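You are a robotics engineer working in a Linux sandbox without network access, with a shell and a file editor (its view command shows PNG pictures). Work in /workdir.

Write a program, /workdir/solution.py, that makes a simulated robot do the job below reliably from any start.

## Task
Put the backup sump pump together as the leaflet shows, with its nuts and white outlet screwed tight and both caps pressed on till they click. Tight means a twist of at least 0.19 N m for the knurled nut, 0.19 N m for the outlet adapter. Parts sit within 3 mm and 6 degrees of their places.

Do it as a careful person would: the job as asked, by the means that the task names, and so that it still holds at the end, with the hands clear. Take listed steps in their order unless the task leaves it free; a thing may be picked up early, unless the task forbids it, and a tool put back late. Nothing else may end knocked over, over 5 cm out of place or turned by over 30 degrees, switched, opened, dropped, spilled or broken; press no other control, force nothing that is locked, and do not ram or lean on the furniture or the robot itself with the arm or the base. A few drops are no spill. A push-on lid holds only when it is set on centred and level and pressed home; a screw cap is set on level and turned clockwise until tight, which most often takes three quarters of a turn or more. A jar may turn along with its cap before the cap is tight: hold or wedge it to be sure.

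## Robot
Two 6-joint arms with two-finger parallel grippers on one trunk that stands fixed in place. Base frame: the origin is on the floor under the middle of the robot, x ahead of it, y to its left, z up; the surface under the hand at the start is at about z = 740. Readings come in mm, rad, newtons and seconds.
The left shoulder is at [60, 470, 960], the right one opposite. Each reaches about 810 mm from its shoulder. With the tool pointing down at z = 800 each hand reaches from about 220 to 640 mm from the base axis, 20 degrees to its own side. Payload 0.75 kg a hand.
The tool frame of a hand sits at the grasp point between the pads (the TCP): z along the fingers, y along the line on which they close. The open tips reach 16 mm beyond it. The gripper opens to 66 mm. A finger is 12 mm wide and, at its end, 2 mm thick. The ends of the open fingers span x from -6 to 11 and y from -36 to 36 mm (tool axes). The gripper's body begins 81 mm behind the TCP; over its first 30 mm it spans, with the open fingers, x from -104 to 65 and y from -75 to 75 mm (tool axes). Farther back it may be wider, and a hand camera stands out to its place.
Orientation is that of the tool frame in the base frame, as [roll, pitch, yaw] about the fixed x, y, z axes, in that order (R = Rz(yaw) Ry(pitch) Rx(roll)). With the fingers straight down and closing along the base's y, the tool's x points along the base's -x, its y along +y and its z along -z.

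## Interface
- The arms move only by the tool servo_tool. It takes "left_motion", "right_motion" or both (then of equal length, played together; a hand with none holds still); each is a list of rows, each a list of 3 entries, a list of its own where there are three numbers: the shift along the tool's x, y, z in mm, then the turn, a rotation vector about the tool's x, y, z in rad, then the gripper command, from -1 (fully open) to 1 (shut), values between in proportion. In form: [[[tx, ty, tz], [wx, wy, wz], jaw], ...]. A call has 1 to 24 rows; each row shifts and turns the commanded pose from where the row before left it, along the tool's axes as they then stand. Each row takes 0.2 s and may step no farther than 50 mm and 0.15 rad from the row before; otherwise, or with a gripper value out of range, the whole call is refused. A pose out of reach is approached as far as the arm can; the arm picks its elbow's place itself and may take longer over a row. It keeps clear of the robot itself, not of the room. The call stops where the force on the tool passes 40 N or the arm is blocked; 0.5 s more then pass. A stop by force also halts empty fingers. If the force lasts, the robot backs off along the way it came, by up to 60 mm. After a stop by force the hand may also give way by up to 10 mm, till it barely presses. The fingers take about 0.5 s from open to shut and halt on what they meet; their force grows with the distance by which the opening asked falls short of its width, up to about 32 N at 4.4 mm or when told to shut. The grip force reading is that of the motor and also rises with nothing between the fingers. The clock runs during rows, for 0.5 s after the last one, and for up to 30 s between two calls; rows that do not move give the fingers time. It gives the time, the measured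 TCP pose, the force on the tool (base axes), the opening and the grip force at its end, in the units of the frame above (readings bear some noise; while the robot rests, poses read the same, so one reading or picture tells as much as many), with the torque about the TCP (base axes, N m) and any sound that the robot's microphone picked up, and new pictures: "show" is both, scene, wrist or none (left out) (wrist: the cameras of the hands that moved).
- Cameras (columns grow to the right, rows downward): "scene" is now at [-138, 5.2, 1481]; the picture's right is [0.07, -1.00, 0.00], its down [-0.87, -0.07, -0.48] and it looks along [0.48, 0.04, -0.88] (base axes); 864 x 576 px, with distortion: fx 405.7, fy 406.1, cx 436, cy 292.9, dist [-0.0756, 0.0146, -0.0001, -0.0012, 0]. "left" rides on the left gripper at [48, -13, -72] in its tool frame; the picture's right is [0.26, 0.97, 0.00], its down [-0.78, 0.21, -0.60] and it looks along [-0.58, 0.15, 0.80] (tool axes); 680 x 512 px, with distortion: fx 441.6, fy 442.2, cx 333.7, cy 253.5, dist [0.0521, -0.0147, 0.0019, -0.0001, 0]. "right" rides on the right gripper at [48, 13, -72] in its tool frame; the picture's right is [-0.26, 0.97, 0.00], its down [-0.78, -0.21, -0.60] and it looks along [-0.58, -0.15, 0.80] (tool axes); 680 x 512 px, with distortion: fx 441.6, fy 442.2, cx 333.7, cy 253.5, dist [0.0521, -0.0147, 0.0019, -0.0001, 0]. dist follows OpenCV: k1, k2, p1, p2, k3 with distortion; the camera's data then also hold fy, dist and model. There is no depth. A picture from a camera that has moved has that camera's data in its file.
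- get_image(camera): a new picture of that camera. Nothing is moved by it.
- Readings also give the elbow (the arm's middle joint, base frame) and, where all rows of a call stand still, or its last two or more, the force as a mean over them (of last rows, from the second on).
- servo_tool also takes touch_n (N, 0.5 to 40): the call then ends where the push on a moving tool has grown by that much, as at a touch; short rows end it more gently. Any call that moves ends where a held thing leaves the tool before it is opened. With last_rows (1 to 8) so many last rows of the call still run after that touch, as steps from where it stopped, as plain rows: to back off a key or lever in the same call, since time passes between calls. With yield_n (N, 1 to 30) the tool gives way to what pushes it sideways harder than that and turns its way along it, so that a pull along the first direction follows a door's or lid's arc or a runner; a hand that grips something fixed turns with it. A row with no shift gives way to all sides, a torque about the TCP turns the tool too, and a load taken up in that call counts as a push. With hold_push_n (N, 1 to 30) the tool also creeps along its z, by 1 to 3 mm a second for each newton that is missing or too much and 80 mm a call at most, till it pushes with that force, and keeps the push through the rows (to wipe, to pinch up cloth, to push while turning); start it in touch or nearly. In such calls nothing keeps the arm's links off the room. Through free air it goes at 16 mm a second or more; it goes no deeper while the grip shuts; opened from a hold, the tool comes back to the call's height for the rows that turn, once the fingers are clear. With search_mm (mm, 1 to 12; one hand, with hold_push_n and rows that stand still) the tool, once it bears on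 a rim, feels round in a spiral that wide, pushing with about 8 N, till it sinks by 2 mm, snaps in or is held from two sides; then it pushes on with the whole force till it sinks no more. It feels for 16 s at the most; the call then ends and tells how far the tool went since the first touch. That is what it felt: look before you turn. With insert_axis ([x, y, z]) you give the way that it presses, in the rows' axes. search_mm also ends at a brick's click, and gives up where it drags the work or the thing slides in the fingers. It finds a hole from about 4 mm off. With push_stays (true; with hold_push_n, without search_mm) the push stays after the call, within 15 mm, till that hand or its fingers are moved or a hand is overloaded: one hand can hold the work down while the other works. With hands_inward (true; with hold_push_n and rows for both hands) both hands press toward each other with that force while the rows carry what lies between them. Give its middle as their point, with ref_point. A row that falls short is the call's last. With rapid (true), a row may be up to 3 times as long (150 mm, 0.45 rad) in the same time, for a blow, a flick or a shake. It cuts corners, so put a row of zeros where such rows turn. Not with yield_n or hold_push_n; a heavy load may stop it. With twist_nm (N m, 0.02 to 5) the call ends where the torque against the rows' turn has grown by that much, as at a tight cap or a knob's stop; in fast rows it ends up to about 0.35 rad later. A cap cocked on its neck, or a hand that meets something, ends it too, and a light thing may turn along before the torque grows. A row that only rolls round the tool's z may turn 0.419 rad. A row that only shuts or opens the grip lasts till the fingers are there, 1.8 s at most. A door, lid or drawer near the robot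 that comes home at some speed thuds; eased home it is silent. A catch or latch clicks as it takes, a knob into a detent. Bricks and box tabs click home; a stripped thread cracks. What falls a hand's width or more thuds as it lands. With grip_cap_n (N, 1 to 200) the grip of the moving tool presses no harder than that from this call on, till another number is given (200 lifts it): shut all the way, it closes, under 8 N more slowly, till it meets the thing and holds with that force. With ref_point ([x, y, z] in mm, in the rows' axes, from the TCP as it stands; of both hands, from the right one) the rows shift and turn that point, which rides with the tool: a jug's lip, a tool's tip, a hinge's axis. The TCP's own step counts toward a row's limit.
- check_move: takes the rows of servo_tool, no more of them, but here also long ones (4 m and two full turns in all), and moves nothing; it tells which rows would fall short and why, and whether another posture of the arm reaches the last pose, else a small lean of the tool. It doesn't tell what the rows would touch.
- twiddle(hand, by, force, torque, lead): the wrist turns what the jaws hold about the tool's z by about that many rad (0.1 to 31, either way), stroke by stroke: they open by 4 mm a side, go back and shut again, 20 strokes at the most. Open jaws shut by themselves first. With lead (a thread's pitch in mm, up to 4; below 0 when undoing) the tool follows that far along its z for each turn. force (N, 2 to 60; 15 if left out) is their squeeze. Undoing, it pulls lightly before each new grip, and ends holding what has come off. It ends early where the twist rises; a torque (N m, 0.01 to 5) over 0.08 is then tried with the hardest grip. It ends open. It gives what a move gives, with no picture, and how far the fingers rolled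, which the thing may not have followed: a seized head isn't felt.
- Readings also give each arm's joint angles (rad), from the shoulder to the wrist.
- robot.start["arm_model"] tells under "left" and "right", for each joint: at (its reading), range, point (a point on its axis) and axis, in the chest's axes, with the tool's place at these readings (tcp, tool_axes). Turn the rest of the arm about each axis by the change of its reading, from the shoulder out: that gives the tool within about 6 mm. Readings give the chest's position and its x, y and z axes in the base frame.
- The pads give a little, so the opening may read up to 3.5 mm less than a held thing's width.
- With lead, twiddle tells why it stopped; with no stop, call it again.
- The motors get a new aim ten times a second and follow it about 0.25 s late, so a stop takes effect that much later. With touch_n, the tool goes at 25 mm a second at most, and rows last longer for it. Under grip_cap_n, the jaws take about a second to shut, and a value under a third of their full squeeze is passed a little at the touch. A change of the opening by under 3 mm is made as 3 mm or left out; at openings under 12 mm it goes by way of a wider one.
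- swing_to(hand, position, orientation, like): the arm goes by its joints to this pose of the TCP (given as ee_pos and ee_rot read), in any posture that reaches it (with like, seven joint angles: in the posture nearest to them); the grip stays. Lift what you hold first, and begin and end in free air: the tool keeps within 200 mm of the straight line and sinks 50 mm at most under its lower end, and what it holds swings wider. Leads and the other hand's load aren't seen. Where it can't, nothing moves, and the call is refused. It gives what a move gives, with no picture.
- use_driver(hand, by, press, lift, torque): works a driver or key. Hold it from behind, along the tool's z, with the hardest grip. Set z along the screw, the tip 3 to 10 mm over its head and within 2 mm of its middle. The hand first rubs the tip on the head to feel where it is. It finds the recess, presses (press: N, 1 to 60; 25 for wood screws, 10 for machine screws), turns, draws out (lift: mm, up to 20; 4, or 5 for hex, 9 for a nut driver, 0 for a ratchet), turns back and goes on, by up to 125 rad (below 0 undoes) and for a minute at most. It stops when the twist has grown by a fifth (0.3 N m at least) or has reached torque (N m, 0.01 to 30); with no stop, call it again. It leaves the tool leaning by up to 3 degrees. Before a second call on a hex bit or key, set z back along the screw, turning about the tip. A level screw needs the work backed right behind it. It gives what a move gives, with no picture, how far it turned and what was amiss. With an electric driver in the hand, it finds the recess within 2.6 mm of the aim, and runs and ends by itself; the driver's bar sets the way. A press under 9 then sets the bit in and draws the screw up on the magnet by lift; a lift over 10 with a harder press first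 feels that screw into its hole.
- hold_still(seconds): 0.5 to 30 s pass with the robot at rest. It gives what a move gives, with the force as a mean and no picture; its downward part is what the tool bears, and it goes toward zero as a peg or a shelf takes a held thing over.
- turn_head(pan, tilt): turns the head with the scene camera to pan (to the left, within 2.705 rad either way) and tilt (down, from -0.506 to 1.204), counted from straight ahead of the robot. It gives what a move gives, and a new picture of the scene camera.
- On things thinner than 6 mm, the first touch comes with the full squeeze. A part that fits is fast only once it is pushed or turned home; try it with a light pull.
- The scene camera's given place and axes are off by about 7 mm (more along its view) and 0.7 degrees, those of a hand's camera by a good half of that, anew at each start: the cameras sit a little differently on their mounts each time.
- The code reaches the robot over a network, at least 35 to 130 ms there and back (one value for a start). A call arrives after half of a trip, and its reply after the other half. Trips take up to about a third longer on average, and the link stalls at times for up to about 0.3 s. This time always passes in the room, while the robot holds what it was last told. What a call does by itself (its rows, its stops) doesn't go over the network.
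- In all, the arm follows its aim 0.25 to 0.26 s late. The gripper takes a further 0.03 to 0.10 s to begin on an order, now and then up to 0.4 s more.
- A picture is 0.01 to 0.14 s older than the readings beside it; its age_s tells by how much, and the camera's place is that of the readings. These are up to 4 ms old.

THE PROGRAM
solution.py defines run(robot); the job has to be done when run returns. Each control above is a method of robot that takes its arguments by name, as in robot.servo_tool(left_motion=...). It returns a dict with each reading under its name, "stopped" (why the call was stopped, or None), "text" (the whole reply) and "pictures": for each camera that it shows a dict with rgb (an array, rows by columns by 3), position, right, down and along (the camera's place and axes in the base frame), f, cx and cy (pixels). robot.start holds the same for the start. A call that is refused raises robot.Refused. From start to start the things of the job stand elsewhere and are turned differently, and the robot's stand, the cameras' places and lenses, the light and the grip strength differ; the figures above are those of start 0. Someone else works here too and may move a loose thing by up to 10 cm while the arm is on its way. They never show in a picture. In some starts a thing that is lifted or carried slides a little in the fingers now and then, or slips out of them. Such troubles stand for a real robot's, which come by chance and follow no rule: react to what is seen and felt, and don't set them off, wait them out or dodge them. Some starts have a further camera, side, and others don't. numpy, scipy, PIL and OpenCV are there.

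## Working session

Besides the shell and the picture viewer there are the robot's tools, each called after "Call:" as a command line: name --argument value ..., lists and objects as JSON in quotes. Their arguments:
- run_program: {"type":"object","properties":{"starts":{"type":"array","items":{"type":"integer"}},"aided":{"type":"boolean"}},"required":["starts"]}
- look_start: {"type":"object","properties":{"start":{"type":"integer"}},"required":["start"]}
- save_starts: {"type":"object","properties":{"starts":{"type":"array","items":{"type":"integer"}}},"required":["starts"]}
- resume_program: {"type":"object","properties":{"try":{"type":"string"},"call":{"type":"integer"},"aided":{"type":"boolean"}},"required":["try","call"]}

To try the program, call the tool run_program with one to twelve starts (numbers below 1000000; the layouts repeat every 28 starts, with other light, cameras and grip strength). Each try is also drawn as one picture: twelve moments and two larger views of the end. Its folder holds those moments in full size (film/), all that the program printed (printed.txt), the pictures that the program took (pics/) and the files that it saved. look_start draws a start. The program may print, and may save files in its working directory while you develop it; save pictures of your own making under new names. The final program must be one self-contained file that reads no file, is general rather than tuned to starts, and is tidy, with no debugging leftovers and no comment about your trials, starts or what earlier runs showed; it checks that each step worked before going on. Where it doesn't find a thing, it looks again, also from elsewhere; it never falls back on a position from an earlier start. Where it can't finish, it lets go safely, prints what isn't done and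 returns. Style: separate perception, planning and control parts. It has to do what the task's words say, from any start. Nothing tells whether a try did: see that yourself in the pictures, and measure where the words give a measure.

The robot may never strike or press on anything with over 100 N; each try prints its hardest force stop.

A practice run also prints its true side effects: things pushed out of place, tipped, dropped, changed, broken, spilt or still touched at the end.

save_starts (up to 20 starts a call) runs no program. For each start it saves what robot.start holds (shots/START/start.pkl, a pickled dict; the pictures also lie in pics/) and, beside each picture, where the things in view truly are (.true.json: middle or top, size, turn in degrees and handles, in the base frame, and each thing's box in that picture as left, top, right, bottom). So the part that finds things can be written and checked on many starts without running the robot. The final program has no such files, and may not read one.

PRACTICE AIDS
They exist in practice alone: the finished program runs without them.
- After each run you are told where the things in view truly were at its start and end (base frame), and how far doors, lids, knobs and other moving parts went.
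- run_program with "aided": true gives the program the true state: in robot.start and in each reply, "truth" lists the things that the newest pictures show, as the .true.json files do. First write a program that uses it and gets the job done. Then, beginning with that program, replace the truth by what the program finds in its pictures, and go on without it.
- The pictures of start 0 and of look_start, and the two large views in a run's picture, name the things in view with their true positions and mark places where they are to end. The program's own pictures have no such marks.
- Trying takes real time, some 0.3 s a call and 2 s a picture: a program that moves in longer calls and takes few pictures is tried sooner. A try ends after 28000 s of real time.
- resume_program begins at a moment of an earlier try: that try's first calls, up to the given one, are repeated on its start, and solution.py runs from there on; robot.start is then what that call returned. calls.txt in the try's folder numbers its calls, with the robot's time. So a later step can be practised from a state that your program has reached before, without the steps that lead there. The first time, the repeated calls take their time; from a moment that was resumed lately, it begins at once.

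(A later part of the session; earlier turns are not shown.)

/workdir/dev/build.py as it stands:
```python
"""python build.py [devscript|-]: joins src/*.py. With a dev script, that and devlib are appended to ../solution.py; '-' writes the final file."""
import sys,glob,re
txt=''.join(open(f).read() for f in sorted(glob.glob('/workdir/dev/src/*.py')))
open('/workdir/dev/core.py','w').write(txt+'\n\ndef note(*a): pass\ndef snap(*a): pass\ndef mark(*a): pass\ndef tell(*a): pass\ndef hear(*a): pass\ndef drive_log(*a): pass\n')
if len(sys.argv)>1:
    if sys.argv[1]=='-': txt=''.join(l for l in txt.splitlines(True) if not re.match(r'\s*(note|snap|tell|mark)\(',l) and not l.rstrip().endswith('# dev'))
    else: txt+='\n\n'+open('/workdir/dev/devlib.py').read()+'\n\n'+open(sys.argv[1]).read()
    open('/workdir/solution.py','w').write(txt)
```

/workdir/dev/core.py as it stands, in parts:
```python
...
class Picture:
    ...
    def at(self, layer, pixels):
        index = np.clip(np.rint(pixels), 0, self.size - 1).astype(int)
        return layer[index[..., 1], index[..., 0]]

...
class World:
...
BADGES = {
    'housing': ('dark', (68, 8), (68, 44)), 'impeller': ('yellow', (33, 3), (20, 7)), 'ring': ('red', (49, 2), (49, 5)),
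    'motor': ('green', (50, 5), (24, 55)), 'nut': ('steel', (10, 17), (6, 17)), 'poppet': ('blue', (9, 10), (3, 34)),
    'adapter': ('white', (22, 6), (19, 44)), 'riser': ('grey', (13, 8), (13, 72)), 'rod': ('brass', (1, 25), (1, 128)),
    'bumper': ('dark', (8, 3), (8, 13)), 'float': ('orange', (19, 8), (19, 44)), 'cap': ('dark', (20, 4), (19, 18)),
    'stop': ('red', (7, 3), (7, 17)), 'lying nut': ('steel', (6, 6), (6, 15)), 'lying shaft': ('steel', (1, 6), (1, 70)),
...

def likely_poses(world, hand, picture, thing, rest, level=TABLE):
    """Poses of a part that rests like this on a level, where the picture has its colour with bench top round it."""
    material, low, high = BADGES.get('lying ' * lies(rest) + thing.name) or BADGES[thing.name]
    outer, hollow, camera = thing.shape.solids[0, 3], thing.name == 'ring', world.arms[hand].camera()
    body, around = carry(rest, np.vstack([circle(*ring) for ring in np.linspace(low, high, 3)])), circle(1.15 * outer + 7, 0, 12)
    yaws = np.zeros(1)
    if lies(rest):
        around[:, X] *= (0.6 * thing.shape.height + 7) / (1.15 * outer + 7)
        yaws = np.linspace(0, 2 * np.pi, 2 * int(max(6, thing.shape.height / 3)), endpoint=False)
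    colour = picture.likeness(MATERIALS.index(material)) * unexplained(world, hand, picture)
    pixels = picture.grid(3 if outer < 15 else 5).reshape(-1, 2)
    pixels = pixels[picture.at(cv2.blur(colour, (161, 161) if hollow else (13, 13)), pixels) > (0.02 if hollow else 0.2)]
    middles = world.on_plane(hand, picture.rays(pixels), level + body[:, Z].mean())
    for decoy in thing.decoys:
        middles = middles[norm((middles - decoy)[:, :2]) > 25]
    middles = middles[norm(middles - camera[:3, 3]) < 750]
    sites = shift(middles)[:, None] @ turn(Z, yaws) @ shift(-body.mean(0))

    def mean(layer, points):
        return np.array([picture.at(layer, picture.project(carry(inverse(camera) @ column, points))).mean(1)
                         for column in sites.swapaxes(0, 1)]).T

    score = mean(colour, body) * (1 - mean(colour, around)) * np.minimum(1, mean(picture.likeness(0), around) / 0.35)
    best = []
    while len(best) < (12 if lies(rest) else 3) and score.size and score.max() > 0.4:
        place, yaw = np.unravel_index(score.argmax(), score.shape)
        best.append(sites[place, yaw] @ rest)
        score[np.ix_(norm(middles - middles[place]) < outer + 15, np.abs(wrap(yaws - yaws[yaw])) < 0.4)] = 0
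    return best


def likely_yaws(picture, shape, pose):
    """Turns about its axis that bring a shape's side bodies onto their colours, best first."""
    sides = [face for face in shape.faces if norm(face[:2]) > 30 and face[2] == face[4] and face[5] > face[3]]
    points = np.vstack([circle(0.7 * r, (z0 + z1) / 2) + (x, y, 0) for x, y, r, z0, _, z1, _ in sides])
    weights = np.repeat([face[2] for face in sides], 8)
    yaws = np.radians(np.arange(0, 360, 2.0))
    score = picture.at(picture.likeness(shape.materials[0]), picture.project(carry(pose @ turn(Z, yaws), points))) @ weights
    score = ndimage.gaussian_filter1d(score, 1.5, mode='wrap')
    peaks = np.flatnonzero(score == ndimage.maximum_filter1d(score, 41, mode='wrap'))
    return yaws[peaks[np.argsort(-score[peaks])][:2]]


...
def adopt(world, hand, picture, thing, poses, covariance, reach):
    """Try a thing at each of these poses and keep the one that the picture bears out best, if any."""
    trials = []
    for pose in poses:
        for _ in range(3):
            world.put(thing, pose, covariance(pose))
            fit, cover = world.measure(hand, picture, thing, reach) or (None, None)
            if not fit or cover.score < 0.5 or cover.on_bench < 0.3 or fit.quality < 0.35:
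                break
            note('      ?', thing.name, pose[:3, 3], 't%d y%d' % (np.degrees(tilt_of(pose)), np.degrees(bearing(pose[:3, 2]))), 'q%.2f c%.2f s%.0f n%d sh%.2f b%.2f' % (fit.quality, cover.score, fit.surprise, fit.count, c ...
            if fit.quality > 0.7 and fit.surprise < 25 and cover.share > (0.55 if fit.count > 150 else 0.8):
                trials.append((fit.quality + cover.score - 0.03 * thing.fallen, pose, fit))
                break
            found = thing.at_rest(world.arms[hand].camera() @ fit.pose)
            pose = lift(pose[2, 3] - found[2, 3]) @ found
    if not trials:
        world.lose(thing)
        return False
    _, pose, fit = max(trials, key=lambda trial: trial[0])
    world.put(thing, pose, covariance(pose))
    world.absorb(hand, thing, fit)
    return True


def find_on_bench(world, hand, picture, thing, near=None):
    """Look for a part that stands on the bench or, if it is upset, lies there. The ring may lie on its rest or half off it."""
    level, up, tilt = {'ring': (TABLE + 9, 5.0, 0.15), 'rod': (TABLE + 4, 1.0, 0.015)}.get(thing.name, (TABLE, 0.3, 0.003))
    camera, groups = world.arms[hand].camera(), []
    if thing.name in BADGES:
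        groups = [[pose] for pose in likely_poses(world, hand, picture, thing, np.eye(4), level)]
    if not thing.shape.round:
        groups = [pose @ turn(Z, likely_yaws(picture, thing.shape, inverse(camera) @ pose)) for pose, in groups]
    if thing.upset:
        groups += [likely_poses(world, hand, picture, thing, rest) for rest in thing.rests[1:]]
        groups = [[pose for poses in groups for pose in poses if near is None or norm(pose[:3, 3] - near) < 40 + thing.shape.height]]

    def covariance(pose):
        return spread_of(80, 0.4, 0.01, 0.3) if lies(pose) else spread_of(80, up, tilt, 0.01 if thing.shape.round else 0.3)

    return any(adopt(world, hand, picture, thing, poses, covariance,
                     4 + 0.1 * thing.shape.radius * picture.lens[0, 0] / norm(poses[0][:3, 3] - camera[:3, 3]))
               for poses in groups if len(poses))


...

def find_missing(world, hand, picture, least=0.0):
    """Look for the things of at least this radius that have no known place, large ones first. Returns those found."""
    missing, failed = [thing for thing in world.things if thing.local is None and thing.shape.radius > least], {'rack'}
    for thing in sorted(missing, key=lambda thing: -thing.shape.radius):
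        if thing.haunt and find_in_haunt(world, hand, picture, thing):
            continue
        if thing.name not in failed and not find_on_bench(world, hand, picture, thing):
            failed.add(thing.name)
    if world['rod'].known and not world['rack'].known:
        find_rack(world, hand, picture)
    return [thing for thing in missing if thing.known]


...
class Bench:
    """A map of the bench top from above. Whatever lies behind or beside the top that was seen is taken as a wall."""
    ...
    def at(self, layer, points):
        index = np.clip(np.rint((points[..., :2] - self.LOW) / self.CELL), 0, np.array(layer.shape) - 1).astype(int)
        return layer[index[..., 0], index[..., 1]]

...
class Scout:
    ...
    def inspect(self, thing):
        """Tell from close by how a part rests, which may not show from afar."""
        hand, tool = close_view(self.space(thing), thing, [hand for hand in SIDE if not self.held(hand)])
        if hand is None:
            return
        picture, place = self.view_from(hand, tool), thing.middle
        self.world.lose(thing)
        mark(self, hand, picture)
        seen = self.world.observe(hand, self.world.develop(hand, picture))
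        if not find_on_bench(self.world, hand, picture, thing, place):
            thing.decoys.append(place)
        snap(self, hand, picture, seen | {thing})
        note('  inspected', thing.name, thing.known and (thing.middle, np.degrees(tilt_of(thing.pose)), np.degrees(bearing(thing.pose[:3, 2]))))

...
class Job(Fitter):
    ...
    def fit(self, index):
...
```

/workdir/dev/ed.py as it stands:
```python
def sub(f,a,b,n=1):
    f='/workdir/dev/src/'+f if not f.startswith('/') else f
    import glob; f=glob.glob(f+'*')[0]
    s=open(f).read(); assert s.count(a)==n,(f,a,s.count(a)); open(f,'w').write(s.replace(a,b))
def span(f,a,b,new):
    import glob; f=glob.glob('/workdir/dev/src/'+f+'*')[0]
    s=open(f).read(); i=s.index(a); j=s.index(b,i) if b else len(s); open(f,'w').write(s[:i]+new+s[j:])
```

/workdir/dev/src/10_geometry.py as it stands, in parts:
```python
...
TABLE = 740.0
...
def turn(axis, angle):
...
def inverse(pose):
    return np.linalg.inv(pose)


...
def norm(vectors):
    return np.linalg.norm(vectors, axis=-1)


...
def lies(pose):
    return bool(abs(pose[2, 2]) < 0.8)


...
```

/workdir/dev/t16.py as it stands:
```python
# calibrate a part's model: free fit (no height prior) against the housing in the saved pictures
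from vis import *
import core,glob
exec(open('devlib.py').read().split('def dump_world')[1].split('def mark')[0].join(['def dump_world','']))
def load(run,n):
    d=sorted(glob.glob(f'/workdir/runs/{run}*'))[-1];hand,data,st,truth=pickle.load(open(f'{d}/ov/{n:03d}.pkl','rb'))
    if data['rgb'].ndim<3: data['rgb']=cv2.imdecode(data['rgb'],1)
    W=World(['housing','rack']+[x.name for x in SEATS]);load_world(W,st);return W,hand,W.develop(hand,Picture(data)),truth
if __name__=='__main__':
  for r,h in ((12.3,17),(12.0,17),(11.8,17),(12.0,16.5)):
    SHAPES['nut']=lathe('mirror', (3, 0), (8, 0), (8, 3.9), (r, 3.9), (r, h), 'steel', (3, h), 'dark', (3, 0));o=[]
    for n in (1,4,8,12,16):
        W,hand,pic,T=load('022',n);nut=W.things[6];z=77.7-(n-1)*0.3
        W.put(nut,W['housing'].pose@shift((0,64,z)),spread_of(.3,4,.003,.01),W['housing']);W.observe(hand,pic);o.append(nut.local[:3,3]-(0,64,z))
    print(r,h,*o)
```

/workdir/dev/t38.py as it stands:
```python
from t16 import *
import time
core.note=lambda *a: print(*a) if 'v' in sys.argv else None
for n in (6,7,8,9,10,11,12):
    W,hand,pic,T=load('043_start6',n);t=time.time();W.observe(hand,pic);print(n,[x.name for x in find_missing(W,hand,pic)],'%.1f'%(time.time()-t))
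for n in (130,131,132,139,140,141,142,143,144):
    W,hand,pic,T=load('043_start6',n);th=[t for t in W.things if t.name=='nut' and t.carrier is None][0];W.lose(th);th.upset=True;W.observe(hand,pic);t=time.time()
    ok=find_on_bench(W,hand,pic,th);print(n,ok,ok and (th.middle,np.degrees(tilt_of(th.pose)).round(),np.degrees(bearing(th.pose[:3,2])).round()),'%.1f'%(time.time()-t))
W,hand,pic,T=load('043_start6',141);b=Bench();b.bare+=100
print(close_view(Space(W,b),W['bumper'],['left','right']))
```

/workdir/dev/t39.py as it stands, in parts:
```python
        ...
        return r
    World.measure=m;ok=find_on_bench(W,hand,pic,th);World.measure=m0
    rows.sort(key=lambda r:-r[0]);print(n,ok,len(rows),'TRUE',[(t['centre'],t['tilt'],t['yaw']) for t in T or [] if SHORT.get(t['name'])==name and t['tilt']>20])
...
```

View /workdir/view/a.png

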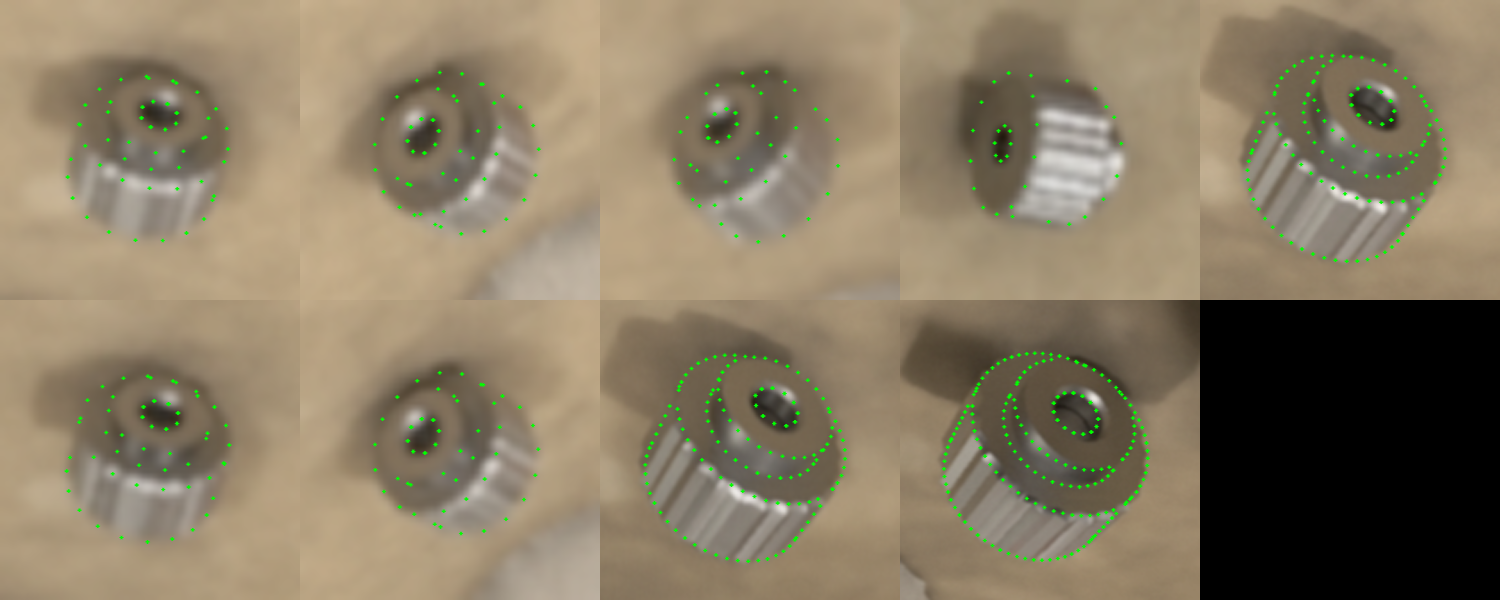

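```bash
cd /workdir/dev; cat > e6.py <<'E'
from ed import *
sub('45','''def likely_poses(world, hand, picture, thing, rest, level=TABLE):
    """Poses of a part that rests like this on a level, where the picture has its colour with bench top round it."""''',
'''def likely_poses(world, hand, picture, thing, rest, level, possible):
    """For a few of the possible places on a level, the poses of a part resting there that have its colour with bench top round it."""''')
sub('45',"2 * int(max(6, thing.shape.height / 3))","2 * int(max(12, thing.shape.height / 3))")
sub('45',"""    for decoy in thing.decoys:
        middles = middles[norm((middles - decoy)[:, :2]) > 25]
    middles = middles[norm(middles - camera[:3, 3]) < 750]
""","""    middles = middles[possible(middles) & (norm(middles - camera[:3, 3]) < 750)]
""")
span('45',"    best = []\n    while len(best) < (12","def likely_yaws","""    groups = []
    while len(groups) < 3 and score.size and score.max() > (0.25 if thing.upset else 0.4):
        near = norm(middles - middles[score.max(1).argmax()]) < outer + 15 + lies(rest) * thing.shape.height / 2
        best = score * near[:, None]
        good = np.flatnonzero(best.max(0) > 0.5 * best.max())
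        groups.append(sites[best.argmax(0)[good], good] @ rest)
        score[near] = 0
    return groups


""")
sub('45',"if fit.quality > 0.7 and fit.surprise < 25","if fit.quality > (0.62 if thing.upset else 0.7) and fit.surprise < 25")
span('45',"def find_on_bench","    def covariance(pose)",'''def find_on_bench(world, bench, hand, picture, thing, near=None):
    """Look for a part that stands on the bench or, if it is upset, lies there. The ring may lie on its rest or half off it."""
    level, up, tilt = {'ring': (TABLE + 9, 5.0, 0.15), 'rod': (TABLE + 4, 1.0, 0.015)}.get(thing.name, (TABLE, 0.3, 0.003))
    camera = world.arms[hand].camera()

    def possible(places):
        far_from_decoys = (norm(places[:, None, :2] - np.reshape(thing.decoys, (-1, 3))[:, :2]) > 25).all(1)
        close = near is None or norm(places - near) < 25 + thing.shape.height / 2
        return far_from_decoys & close & (not thing.upset or bench.at(bench.margin, places) > 6)

    groups = likely_poses(world, hand, picture, thing, np.eye(4), level, possible) if thing.name in BADGES else []
    if not thing.shape.round:
        groups = [pose @ turn(Z, likely_yaws(picture, thing.shape, inverse(camera) @ pose)) for pose, in groups]
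    if thing.upset:
        groups += [poses for rest in thing.rests[1:] for poses in likely_poses(world, hand, picture, thing, rest, TABLE, possible)]
        groups = [[pose for poses in groups for pose in poses]]

''')
sub('45',"def find_missing(world, hand,","def find_missing(world, bench, hand,")
sub('45',"not find_on_bench(world, hand,","not find_on_bench(world, bench, hand,")
sub('70',"find_missing(world, hand,","find_missing(world, self.bench, hand,")
sub('70',"find_on_bench(self.world, hand,","find_on_bench(self.world, self.bench, hand,")
sub('/workdir/dev/t39.py',"ok=find_on_bench(W,hand,pic,th);","t0=time.time();ok=find_on_bench(W,B,hand,pic,th);print('%.1fs'%(time.time()-t0),end=' ');")
sub('/workdir/dev/t39.py',"ims=[]\n","ims=[];B=Bench();B.margin+=20*((np.abs(B.points[...,0]-480)<270)&(np.abs(B.points[...,1]-100)<500))\n")
sub('/workdir/dev/t38.py',"find_missing(W,hand","find_missing(W,Bench(),hand")
E
python e6.py; python build.py y6.py; python t39.py 043_start6 nut 130 131 132 139 140 141 142 143 144; python t38.py 2>&1 | head -7
```

```text
2.2s 130 True 97 TRUE [([396.0, -111.0, 753.0], 90, 18.0)]
   q0.80 c0.73 b0.99 sh1.00 n35 [ 402. -109.  748.] t0 y-87
   q0.73 c0.73 b0.98 sh1.00 n37 [ 400. -107.  752.] t90 y106
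   q0.76 c0.68 b0.99 sh1.00 n58 [ 402. -106.  752.] t90 y-63
2.7s 131 True 81 TRUE [([396.0, -111.0, 753.0], 90, 18.0)]
   q0.93 c0.66 b0.99 sh1.00 n38 [ 402. -107.  752.] t90 y110
   q0.82 c0.63 b0.99 sh1.00 n55 [ 401. -105.  752.] t90 y-70
   q0.68 c0.63 b0.99 sh1.00 n36 [ 400. -113.  748.] t0 y23
3.5s 132 True 104 TRUE [([396.0, -111.0, 753.0], 90, 18.0)]
   q0.79 c0.62 b0.98 sh1.00 n54 [ 401. -105.  752.] t90 y-67
   q0.71 c0.68 b0.99 sh1.00 n34 [ 402. -107.  752.] t90 y110
   q0.73 c0.67 b1.00 sh1.00 n55 [ 401. -105.  752.] t90 y-72
0.7s 139 True 49 TRUE [([396.0, -111.0, 753.0], 90, 18.0)]
   q0.87 c0.82 b0.98 sh1.00 n33 [ 400. -105.  752.] t90 y-69
   q0.66 c0.64 b0.99 sh1.00 n30 [ 403. -106.  748.] t0 y27
   q0.47 c0.75 b0.99 sh1.00 n30 [ 400. -102.  752.] t90 y-59
1.3s 140 True 41 TRUE [([396.0, -111.0, 753.0], 90, 18.0)]
   q0.70 c0.76 b0.99 sh1.00 n140 [ 401. -105.  752.] t90 y-65
   q0.57 c0.59 b0.99 sh1.00 n99 [ 404. -108.  752.] t90 y180
   q0.46 c0.70 b0.99 sh1.00 n88 [ 403. -109.  748.] t0 y170
2.3s 141 True 100 TRUE [([396.0, -111.0, 753.0], 90, 18.0)]
   q0.84 c0.71 b0.99 sh1.00 n35 [ 402. -110.  748.] t0 y-67
   q0.77 c0.71 b1.00 sh1.00 n60 [ 401. -106.  752.] t90 y-74
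   q0.84 c0.59 b0.99 sh1.00 n38 [ 404. -109.  752.] t90 y171
3.2s 142 True 97 TRUE [([396.0, -111.0, 753.0], 90, 18.0)]
   q0.93 c0.68 b0.99 sh1.00 n37 [ 401. -107.  752.] t90 y108
   q0.77 c0.67 b1.00 sh1.00 n55 [ 401. -105.  752.] t90 y-70
   q0.71 c0.65 b0.99 sh1.00 n36 [ 400. -113.  748.] t0 y59
1.2s 143 True 46 TRUE [([396.0, -111.0, 753.0], 90, 18.0)]
   q0.67 c0.76 b0.99 sh1.00 n140 [ 401. -105.  752.] t90 y-73
   q0.62 c0.77 b0.98 sh1.00 n142 [ 401. -105.  752.] t90 y-63
   q0.63 c0.75 b0.99 sh1.00 n89 [ 402. -108.  752.] t90 y111
0.8s 144 False 28 TRUE [([396.0, -111.0, 753.0], 90, 18.0)]
   q0.46 c0.63 b0.93 sh1.00 n119 [ 404. -112.  748.] t0 y118
   q0.45 c0.44 b0.90 sh1.00 n187 [ 403. -113.  752.] t90 y3
   q0.30 c0.58 b0.94 sh1.00 n115 [ 407. -113.  752.] t90 y98
6 ['nut', 'nut', 'nut', 'bumper', 'float', 'stop'] 0.5
7 ['rack', 'shaft', 'poppet', 'rod'] 0.4
8 [] 0.3
9 ['nut', 'nut', 'cap'] 0.4
10 ['nut', 'poppet', 'bumper', 'stop'] 0.5
11 ['nut', 'nut', 'nut', 'bumper', 'stop'] 0.3
12 ['poppet'] 0.2
```

```bash
cd /workdir; ls; ls dev; wc -l dev/src/*; cat dev/y6.py
```

```text
dev
pics
runs
shots
solution.py
start0
view
__pycache__
arm0.py
ba.py
ba2.pkl
ba2.py
build.py
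cams_008_start3.pkl
ck
core.py
devlib.py
dog.py
e1.py
e2.py
e3.py
e4.py
e5.py
e6.py
ed.py
errm.py
fitfinger.py
geo.py
kin.py
lay.py
ld.py
lg
maps.py
mont.py
mounts.pkl
old
ov.py
posed.pkl
posed.py
shapes.py
src
t1.py
t10.py
t11.py
t12.py
t13.py
t14.py
t15.py
t16.py
t17.py
t18.py
t19.py
t2.py
t20.py
t21.py
t22.py
t23.py
t24.py
t25.py
t26.py
t27.py
t28.py
t29.py
t3.py
t30.py
t31.py
t32.py
t33.py
t34.py
t35.py
t36.py
t37.py
t38.py
t39.py
t4.py
t40.py
t5.py
t6.py
t7.py
t8.py
t9.py
tones.pkl
topv.py
vis.py
x1.py
x2.py
x3.py
x4.py
x5.py
x6.py
x7.py
x8.py
y1.py
y2.py
y3.py
y4.py
y5.py
y6.py
    17 dev/src/00_head.py
   188 dev/src/10_geometry.py
   170 dev/src/20_parts.py
   314 dev/src/30_vision.py
   359 dev/src/40_world.py
   220 dev/src/45_bench.py
   560 dev/src/50_plan.py
   182 dev/src/60_control.py
   317 dev/src/70_skills.py
   386 dev/src/80_job.py
  2713 total
def topple_leg(w,thing,k):
    space=w.space();grip=GRIPS[thing.name];holds=grip.holds(np.radians(np.arange(-175,180,10)),SPINS,*grip.shallow)
    def costs(site):
        tools,cost=site@holds,np.full((2,*holds.shape[:2]),np.inf);apt=(np.abs(tools[...,2,1])<.15)&(tools[...,2,2]<-.3)
        cost[:,apt]=[space.cost(h,tools[apt],grip.opening,40) for h in SIDE];return cost
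    spots=free_spots(space,thing,lambda p:reach_to(p).max(0),7)+free_spots(space,thing,lambda p:norm(p-thing.place)+reach_to(p).min(0),2)
    ly=lying_sites(space,thing,spots)
    ends=[lift(18)@s for s in ly] if k==1 else [lift(6)@s@thing.rests[k] for s in spots]
    sites=ends+(ly if k>1 else [])
    tables=np.array([costs(s).min(-1,keepdims=True) for s in sites])
    leg=first_leg(holds,costs(thing.pose),np.full(tables.shape[1:],np.inf),sites,tables,ends=ends)
    return leg,any(leg.site is e for e in ends)
def truth_of(w,thing):
    note('  EST',thing.name,thing.middle,'tilt',np.degrees(tilt_of(thing.pose)),'yaw',np.degrees(bearing(thing.pose[:3,2])),'TRUE',[(t['centre'],t['tilt'],t['yaw']) for t in w.rig.reply.get('truth') or [] if SHORT.get(t['name'])==thing.name and norm(t['centre']-thing.middle)<80])
def topple(w,thing,k):
    for _ in range(3):
        leg,last=topple_leg(w,thing,k);note('topple',thing.name,k,leg.cost,last)
        if np.isinf(leg.cost): return
        if not last: w.shift_part(thing,leg);continue
        w.pick(leg.hand,thing,leg.hold);spin=best_spin(w.space(),leg.hand,thing,leg.site,40)
        w.travel(leg.hand,leg.site@spin@inverse(thing.local),show=True);w.look(leg.hand,thing)
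        w.rig.play(leg.hand,opening=min(66,w.arms[leg.hand].width+14));place=thing.place;w.world.lose(thing)
        w.rise(leg.hand,60);w.review(place);truth_of(w,thing);return
def right(w,thing):
    i=[s.name for s in SEATS].index(thing.name);seat=SEATS[i]
    if thing.name in('shaft','impeller','rod','poppet'): w.parts[i]=thing;return w.fit(i)
    w.empty_hands()
    for _ in range(4):
        truth_of(w,thing)
        if not thing.fallen: return
        leg=plan_route(w.space(),thing,w.site(SEATS[0])@lift(80),30)
        if leg.to=='hand': w.pick(leg.hand,thing,leg.hold);w.hand_over(leg.hand,thing,np.zeros((2,len(LEANS),24)));w.empty_hands()
        else: w.shift_part(thing,leg)
def run(robot):
    robot=guard(robot,idle=400,total=3000);L=layout_of(robot) if robot.start['clock']==0 else None
    w,extra=begin(robot)
    todo={3:['nut','stop','bumper'],0:['cap','float','nut'],4:['adapter','riser','poppet'],21:['shaft','impeller','rod']}[L]
    if L in(4,21): w.persist(w.make_room)
    for name in todo:
        thing=w.world[name]
        try:
            for k in range(1,len(thing.rests)):
                note('===== topple',name,k);w.persist(topple,w,thing,k)
            note('===== right',name);w.persist(right,w,thing)
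        except DeadEnd as e:
            note('GIVEN UP',e)
            if not thing.known: w.world.put(thing,shift((900,0,300)),np.eye(6));thing.fixed=True
            w.withdraw()
    w.withdraw();note('== end')
```

Call:
run_program --starts '[3,0,4,21]' --aided true

```text
start 3: the program ran to its end; ended at 1414 s after 362 calls; force stops 0; side effects: standby bumper on the floor; standby stop on the floor; picture: runs/045_start3/film.png
truly, at the start (base frame, mm): pump housing middle [414.0, 80.0, 782.0], turned -94.0 degrees; impeller shaft middle [540.0, -95.0, 782.0], turned -90.0 degrees; impeller middle [380.0, 580.0, 766.0], turned 141.0 degrees; seal ring middle [328.0, 386.0, 755.0], turned -86.0 degrees; pump motor middle [487.0, 347.0, 776.0], turned 168.0 degrees; check poppet middle [587.0, -158.0, 759.0], turned -55.0 degrees; riser pipe middle [303.0, -105.0, 780.0], turned 96.0 degrees; float rod middle [540.0, -215.0, 811.0], turned -90.0 degrees; float bumper middle [344.0, -283.0, 747.0], turned 70.0 degrees; float middle [643.0, -269.0, 765.0], turned 157.0 degrees; knurled nut middle [291.0, 170.0, 748.0], turned -72.0 degrees; knurled nut middle [449.0, -136.0, 748.0], turned -175.0 degrees; knurled nut middle [532.0, 209.0, 748.0], turned -113.0 degrees; terminal cap middle [603.0, 490.0, 750.0], turned -108.0 degrees; outlet adapter middle [347.0, -176.0, 763.0], turned -57.0 degrees; float stop middle [238.0, 66.0, 749.0], turned 77.0 degrees
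truly, at the end (base frame, mm): pump housing middle [414.0, 80.0, 782.0], turned -94.0 degrees; impeller shaft middle [540.0, -95.0, 782.0], turned -90.0 degrees; impeller middle [380.0, 580.0, 766.0], turned 141.0 degrees; seal ring middle [328.0, 386.0, 755.0], turned -86.0 degrees; pump motor middle [487.0, 347.0, 776.0], turned 168.0 degrees; check poppet middle [587.0, -158.0, 759.0], turned -55.0 degrees; riser pipe middle [303.0, -105.0, 780.0], turned 96.0 degrees; float rod middle [540.0, -215.0, 811.0], turned -90.0 degrees; float bumper middle [32.0, -381.0, 7.0], turned -161.0 degrees; float middle [643.0, -269.0, 765.0], turned 157.0 degrees; knurled nut middle [291.0, 170.0, 748.0], turned -72.0 degrees; knurled nut middle [449.0, -136.0, 748.0], turned -175.0 degrees; knurled nut middle [225.0, 261.0, 748.0], turned 158.0 degrees; terminal cap middle [603.0, 490.0, 750.0], turned -108.0 degrees; outlet adapter middle [347.0, -176.0, 763.0], turned -57.0 degrees; float stop middle [115.0, 181.0, 10.0], turned -63.0 degrees

start 0: the program ran to its end; ended at 1064 s after 277 calls; force stops 0; side effects: standby lid on the floor; picture: runs/045_start0/film.png
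truly, at the start (base frame, mm): pump housing middle [444.0, -18.0, 782.0], turned 102.0 degrees; impeller shaft middle [590.0, -195.0, 782.0], turned -90.0 degrees; impeller middle [405.0, 451.0, 766.0], turned 157.0 degrees; seal ring middle [402.0, 302.0, 752.0], turned -90.0 degrees; pump motor middle [553.0, 235.0, 776.0], turned 73.0 degrees; check poppet middle [539.0, -438.0, 759.0], turned -144.0 degrees; riser pipe middle [481.0, -465.0, 780.0], turned 126.0 degrees; float rod middle [590.0, -315.0, 811.0], turned -90.0 degrees; float bumper middle [288.0, -32.0, 747.0], turned -90.0 degrees; float middle [422.0, -264.0, 765.0], turned 106.0 degrees; knurled nut middle [431.0, -199.0, 748.0], turned -77.0 degrees; knurled nut middle [603.0, -29.0, 748.0], turned -138.0 degrees; knurled nut middle [379.0, 194.0, 748.0], turned 156.0 degrees; terminal cap middle [667.0, 483.0, 750.0], turned -83.0 degrees; outlet adapter middle [510.0, -361.0, 763.0], turned 91.0 degrees; float stop middle [441.0, -356.0, 749.0], turned 31.0 degrees
truly, at the end (base frame, mm):

start 4: the program ran to its end; ended at 952 s after 248 calls; force stops 0; side effects: standby adapter on the floor; picture: runs/045_start4/film.png
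truly, at the start (base frame, mm): pump housing middle [546.0, 133.0, 782.0], turned -91.0 degrees; impeller shaft middle [590.0, -95.0, 782.0], turned -90.0 degrees; impeller middle [361.0, 546.0, 766.0], turned -116.0 degrees; seal ring middle [379.0, 369.0, 755.0], turned -91.0 degrees; pump motor middle [544.0, 380.0, 776.0], turned -144.0 degrees; check poppet middle [508.0, -261.0, 759.0], turned -114.0 degrees; riser pipe middle [484.0, -323.0, 780.0], turned 91.0 degrees; float rod middle [590.0, -215.0, 811.0], turned -90.0 degrees; float bumper middle [419.0, -300.0, 747.0], turned 42.0 degrees; float middle [475.0, -139.0, 765.0], turned 33.0 degrees; knurled nut middle [521.0, -60.0, 748.0], turned 144.0 degrees; knurled nut middle [395.0, -102.0, 748.0], turned 51.0 degrees; knurled nut middle [340.0, -163.0, 748.0], turned 113.0 degrees; terminal cap middle [590.0, 579.0, 750.0], turned -77.0 degrees; outlet adapter middle [407.0, 109.0, 763.0], turned 17.0 degrees; float stop middle [448.0, -76.0, 749.0], turned -57.0 degrees
truly, at the end (base frame, mm): pump housing middle [478.0, 186.0, 782.0], turned -88.0 degrees; impeller shaft middle [590.0, -95.0, 782.0], turned -90.0 degrees; impeller middle [361.0, 546.0, 766.0], turned -116.0 degrees; seal ring middle [379.0, 369.0, 755.0], turned -91.0 degrees; pump motor middle [544.0, 380.0, 776.0], turned -144.0 degrees; check poppet middle [483.0, 75.0, 795.0], turned 163.0 degrees; riser pipe middle [455.0, 11.0, 780.0], turned 168.0 degrees; float rod middle [590.0, -215.0, 811.0], turned -90.0 degrees; float bumper middle [419.0, -300.0, 747.0], turned 42.0 degrees; float middle [475.0, -139.0, 765.0], turned 33.0 degrees; knurled nut middle [521.0, -60.0, 748.0], turned 144.0 degrees; knurled nut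 middle [395.0, -102.0, 748.0], turned 51.0 degrees; knurled nut middle [340.0, -163.0, 748.0], turned 113.0 degrees; terminal cap middle [590.0, 579.0, 750.0], turned -77.0 degrees; outlet adapter middle [805.0, 112.0, 25.0], turned -40.0 degrees; float stop middle [448.0, -76.0, 749.0], turned -57.0 degrees

start 21: the program ran to its end; ended at 1017 s after 317 calls; force stops 0; side effects: standby impeller on the floor; picture: runs/045_start21/film.png
truly, at the start (base frame, mm): pump housing middle [603.0, 99.0, 782.0], turned -88.0 degrees; impeller shaft middle [640.0, -145.0, 782.0], turned -90.0 degrees; impeller middle [519.0, 466.0, 766.0], turned 180.0 degrees; seal ring middle [455.0, 336.0, 750.0], turned -85.0 degrees; pump motor middle [605.0, 325.0, 776.0], turned -90.0 degrees; check poppet middle [462.0, -377.0, 759.0], turned -124.0 degrees; riser pipe middle [504.0, -232.0, 780.0], turned -11.0 degrees; float rod middle [640.0, -265.0, 811.0], turned -90.0 degrees; float bumper middle [382.0, -147.0, 747.0], turned -157.0 degrees; float middle [597.0, -345.0, 765.0], turned -17.0 degrees; knurled nut middle [371.0, 2.0, 748.0], turned -161.0 degrees; knurled nut middle [551.0, -89.0, 748.0], turned -19.0 degrees; knurled nut middle [364.0, 94.0, 748.0], turned -61.0 degrees; terminal cap middle [672.0, 492.0, 750.0], turned -74.0 degrees; outlet adapter middle [711.0, -352.0, 763.0], turned 178.0 degrees; float stop middle [495.0, -137.0, 749.0], turned 105.0 degrees
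truly, at the end (base frame, mm): pump housing middle [419.0, 152.0, 782.0], turned -70.0 degrees; impeller shaft middle [417.0, 158.0, 784.0], turned 5.0 degrees; impeller middle [33.0, 573.0, 26.0], turned 133.0 degrees; seal ring middle [455.0, 336.0, 750.0], turned -85.0 degrees; pump motor middle [605.0, 325.0, 776.0], turned -90.0 degrees; check poppet middle [462.0, -377.0, 759.0], turned -124.0 degrees; riser pipe middle [504.0, -232.0, 780.0], turned -11.0 degrees; float rod middle [377.0, 267.0, 816.0], turned -62.0 degrees; float bumper middle [382.0, -147.0, 747.0], turned -157.0 degrees; float middle [597.0, -345.0, 765.0], turned -17.0 degrees; knurled nut middle [371.0, 2.0, 748.0], turned -161.0 degrees; knurled nut middle [551.0, -89.0, 748.0], turned -19.0 degrees; knurled nut middle [328.0, 51.0, 748.0], turned -76.0 degrees; terminal cap middle [672.0, 492.0, 750.0], turned -74.0 degrees; outlet adapter middle [711.0, -352.0, 763.0], turned 178.0 degrees; float stop middle [495.0, -137.0, 749.0], turned 105.0 degrees
```

```bash
cd /workdir/dev; cat lg; W=170 ./lg 045_start3 | grep -E "=====|topple|EST|inspected|GIVEN|etback|found|lost" | head -80
```

```text
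#!/bin/bash
# lg [run] : log without the per-fit lines
d=$(ls -d /workdir/runs/${1:-}* | tail -1); grep -v -E '^ *[0-9.]* {7,}' $d/log.txt | cut -c1-${W:-230}
 127.4 [real 108] ===== topple nut 1
 127.4 topple nut 1 8.3 True
 196.4   inspected nut (array([395.4, 271.5, 752. ]), 89.61743354133925, -31.851471480388987)
 214.2   EST nut [395.6 271.4 751.7] tilt 89.72 yaw -31.92 TRUE [([399.0, 269.0, 752.0], 90, 60.0)]
 214.2 [real 184] ===== topple nut 2
 214.2 topple nut 2 14.27 False
 250.1 topple nut 2 8.35 True
 295.9   inspected nut (array([237.6, 316.6, 748.2]), 179.97728985048238, -19.771937840112752)
 305.7   EST nut [237.7 316.6 748.2] tilt 179.99 yaw 25.57 TRUE [([242.0, 314.0, 748.0], 180, 93.0)]
 305.7 [real 276] ===== right nut
 305.7   EST nut [237.7 316.6 748.2] tilt 179.99 yaw 25.57 TRUE [([242.0, 314.0, 748.0], 180, 93.0)]
 340.4   EST nut [239.8 263.3 752. ] tilt 89.77 yaw 177.06 TRUE [([245.0, 260.0, 753.0], 90, -90.0)]
 398.3   inspected nut (array([269.3, 235.4, 752. ]), 89.94439863510512, -21.324489134078696)
 416.8   EST nut [269.3 235.3 751.7] tilt 90.33 yaw -21.4 TRUE [([291.0, 170.0, 748.0], 0, -72.0), ([274.0, 232.0, 753.0], 90, 66.0)]
 450.8   EST nut [220.1 124.1 751.9] tilt 90.1 yaw 33.63 TRUE [([224.0, 121.0, 752.0], 90, -60.0)]
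 492.5   EST nut [221.4 263.7 748.3] tilt 0.02 yaw 138.88 TRUE [([225.0, 261.0, 748.0], 0, 158.0)]
 492.5 [real 457] ===== topple stop 1
 492.5 topple stop 1 8.15 True
 783.3 GIVEN UP not found: stop
 787.3 [real 688] ===== topple bumper 1
 787.3 topple bumper 1 8.74 True
 830.5 topple bumper 1 5.98 True
 857.0   inspected bumper (array([ 464.1, -258.1,  747. ]), 0.017549569489357823, -167.4902928231119)
 864.1 topple bumper 1 8.7 True
 887.1 topple bumper 1 8.75 True
 912.4 topple bumper 1 8.76 True
 992.4   inspected bumper False
1050.8   EST bumper [ 296.7 -524.8  751. ] tilt 89.98 yaw 171.95 TRUE []
1050.8 [real 924] ===== right bumper
1050.8   EST bumper [ 296.7 -524.8  751. ] tilt 89.98 yaw 171.95 TRUE []
1116.8   inspected bumper False
1279.7   inspected bumper False
1331.6   inspected bumper False
1405.5 GIVEN UP not found: bumper
```

```bash
cd /workdir/dev; for r in 045_start0 045_start4 045_start21; do echo "## $r"; W=170 ./lg $r | grep -E "=====|topple|EST|inspected|GIVEN|etback|found|lost|rror" | head -60; done
```

```text
## 045_start0
 125.1 [real 105] ===== topple cap 1
 125.1 topple cap 1 8.1 True
 156.6 topple cap 1 8.1 True
 234.5   inspected cap (array([672.5, 468.7, 750. ]), 0.038997893554980775, 15.318571940098874)
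 234.5 topple cap 1 7.94 True
 283.8   inspected cap (array([361. , 464. , 750.5]), 179.9539747761594, 8.845529467264647)
 291.9 topple cap 1 7.89 True
 552.3   inspected cap False
 654.8 GIVEN UP not found: cap
 662.5 [real 566] ===== topple float 1
 662.5 topple float 1 7.71 True
 709.2   inspected float (array([ 348.2, -313.3,  764. ]), 89.98611551541353, -149.7359389316047)
 718.1   EST float [ 348.2 -313.3  764. ] tilt 89.99 yaw -149.77 TRUE []
 718.1 [real 618] ===== right float
 718.1   EST float [ 348.2 -313.3  764. ] tilt 89.99 yaw -149.77 TRUE []
 744.7   EST float [ 345.6 -132.4  764.2] tilt 89.87 yaw -60.23 TRUE []
 774.1   EST float [ 294.8 -275.2  765. ] tilt 0.02 yaw 63.4 TRUE []
 774.1 [real 681] ===== topple nut 1
 786.2 topple nut 1 8.12 True
 855.2   inspected nut (array([313.8, 207.3, 752. ]), 89.95816434031177, -90.60578299971641)
 863.8   EST nut [313.8 207.4 752.1] tilt 89.95 yaw -90.64 TRUE []
 863.8 [real 759] ===== topple nut 2
 883.1 topple nut 2 9.3 True
 943.7   inspected nut (array([278.3, 264.4, 748.3]), 179.98136546498458, -65.47712727662162)
 950.1   EST nut [278.6 264.3 748.2] tilt 179.98 yaw -89.18 TRUE []
 950.1 [real 831] ===== right nut
 969.8   EST nut [278.7 264.3 748. ] tilt 179.97 yaw -100.19 TRUE []
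1016.1   EST nut [294.  387.7 752. ] tilt 89.7 yaw 87.86 TRUE []
1051.1   EST nut [ 278.2 -133.8  748.3] tilt 0.04 yaw -107.81 TRUE []
## 045_start4
 211.1 [real 192] ===== topple adapter 1
 211.1 topple adapter 1 8.59 True
 260.8 topple adapter 1 5.94 True
 526.7   inspected adapter False
 636.5 GIVEN UP not found: adapter
 646.4 [real 596] ===== topple riser 1
 646.4 topple riser 1 7.66 True
 693.1   inspected riser (array([ 305.2, -387.3,  757.1]), 89.69322354218592, 1.3822821720353358)
 702.2   EST riser [ 305.4 -387.2  757. ] tilt 89.62 yaw 1.39 TRUE [([300.0, -388.0, 757.0], 90, -89.0)]
 702.2 [real 651] ===== right riser
 720.7   EST riser [ 305.4 -387.1  757. ] tilt 89.62 yaw 1.39 TRUE [([300.0, -388.0, 757.0], 90, -89.0)]
 750.6   EST riser [457.6  14.3 780.2] tilt 0.04 yaw 142.39 TRUE [([455.0, 11.0, 780.0], 0, 168.0)]
 750.6 [real 698] ===== topple poppet 1
 766.0 topple poppet 1 8.29 True
 826.0   inspected poppet (array([ 324.5, -341.7,  750.8]), 107.13517484809327, 27.704401073034994)
 843.7   EST poppet [ 324.5 -341.4  750.5] tilt 107.07 yaw 27.48 TRUE [([319.0, -343.0, 751.0], 107, 106.0)]
 843.7 [real 773] ===== right poppet
 874.1 [real 792] ===== poppet
## 045_start21
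 303.6 [real 291] ===== topple shaft 1
 303.6 topple shaft 1 8.74 True
 396.7   inspected shaft (array([ 347. , -305.9,  744. ]), 90.03035785470601, 58.42988593664311)
 396.7   EST shaft [ 347.  -305.9  744. ] tilt 90.03 yaw 58.43 TRUE [([342.0, -308.0, 744.0], 90, -32.0)]
 396.7 [real 374] ===== right shaft
 396.7 [real 374] ===== shaft
 460.2 [real 459] ===== topple impeller 1
 460.2 topple impeller 1 8.49 True
 505.8 lost riser
 528.0 topple impeller 1 6.27 True
 790.1 lost riser
 813.6 GIVEN UP not found: impeller, riser
 817.9 [real 762] ===== topple rod 1
 835.2 topple rod 1 7.64 True
 916.8   inspected rod (array([ 363.4, -368.1,  745.2]), 91.14063249201746, 59.65643444424065)
 937.6   EST rod [ 363.6 -368.   744.9] tilt 91.55 yaw 59.68 TRUE [([360.0, -365.0, 745.0], 91, -26.0)]
 937.6 [real 853] ===== right rod
 937.6 [real 853] ===== rod
```

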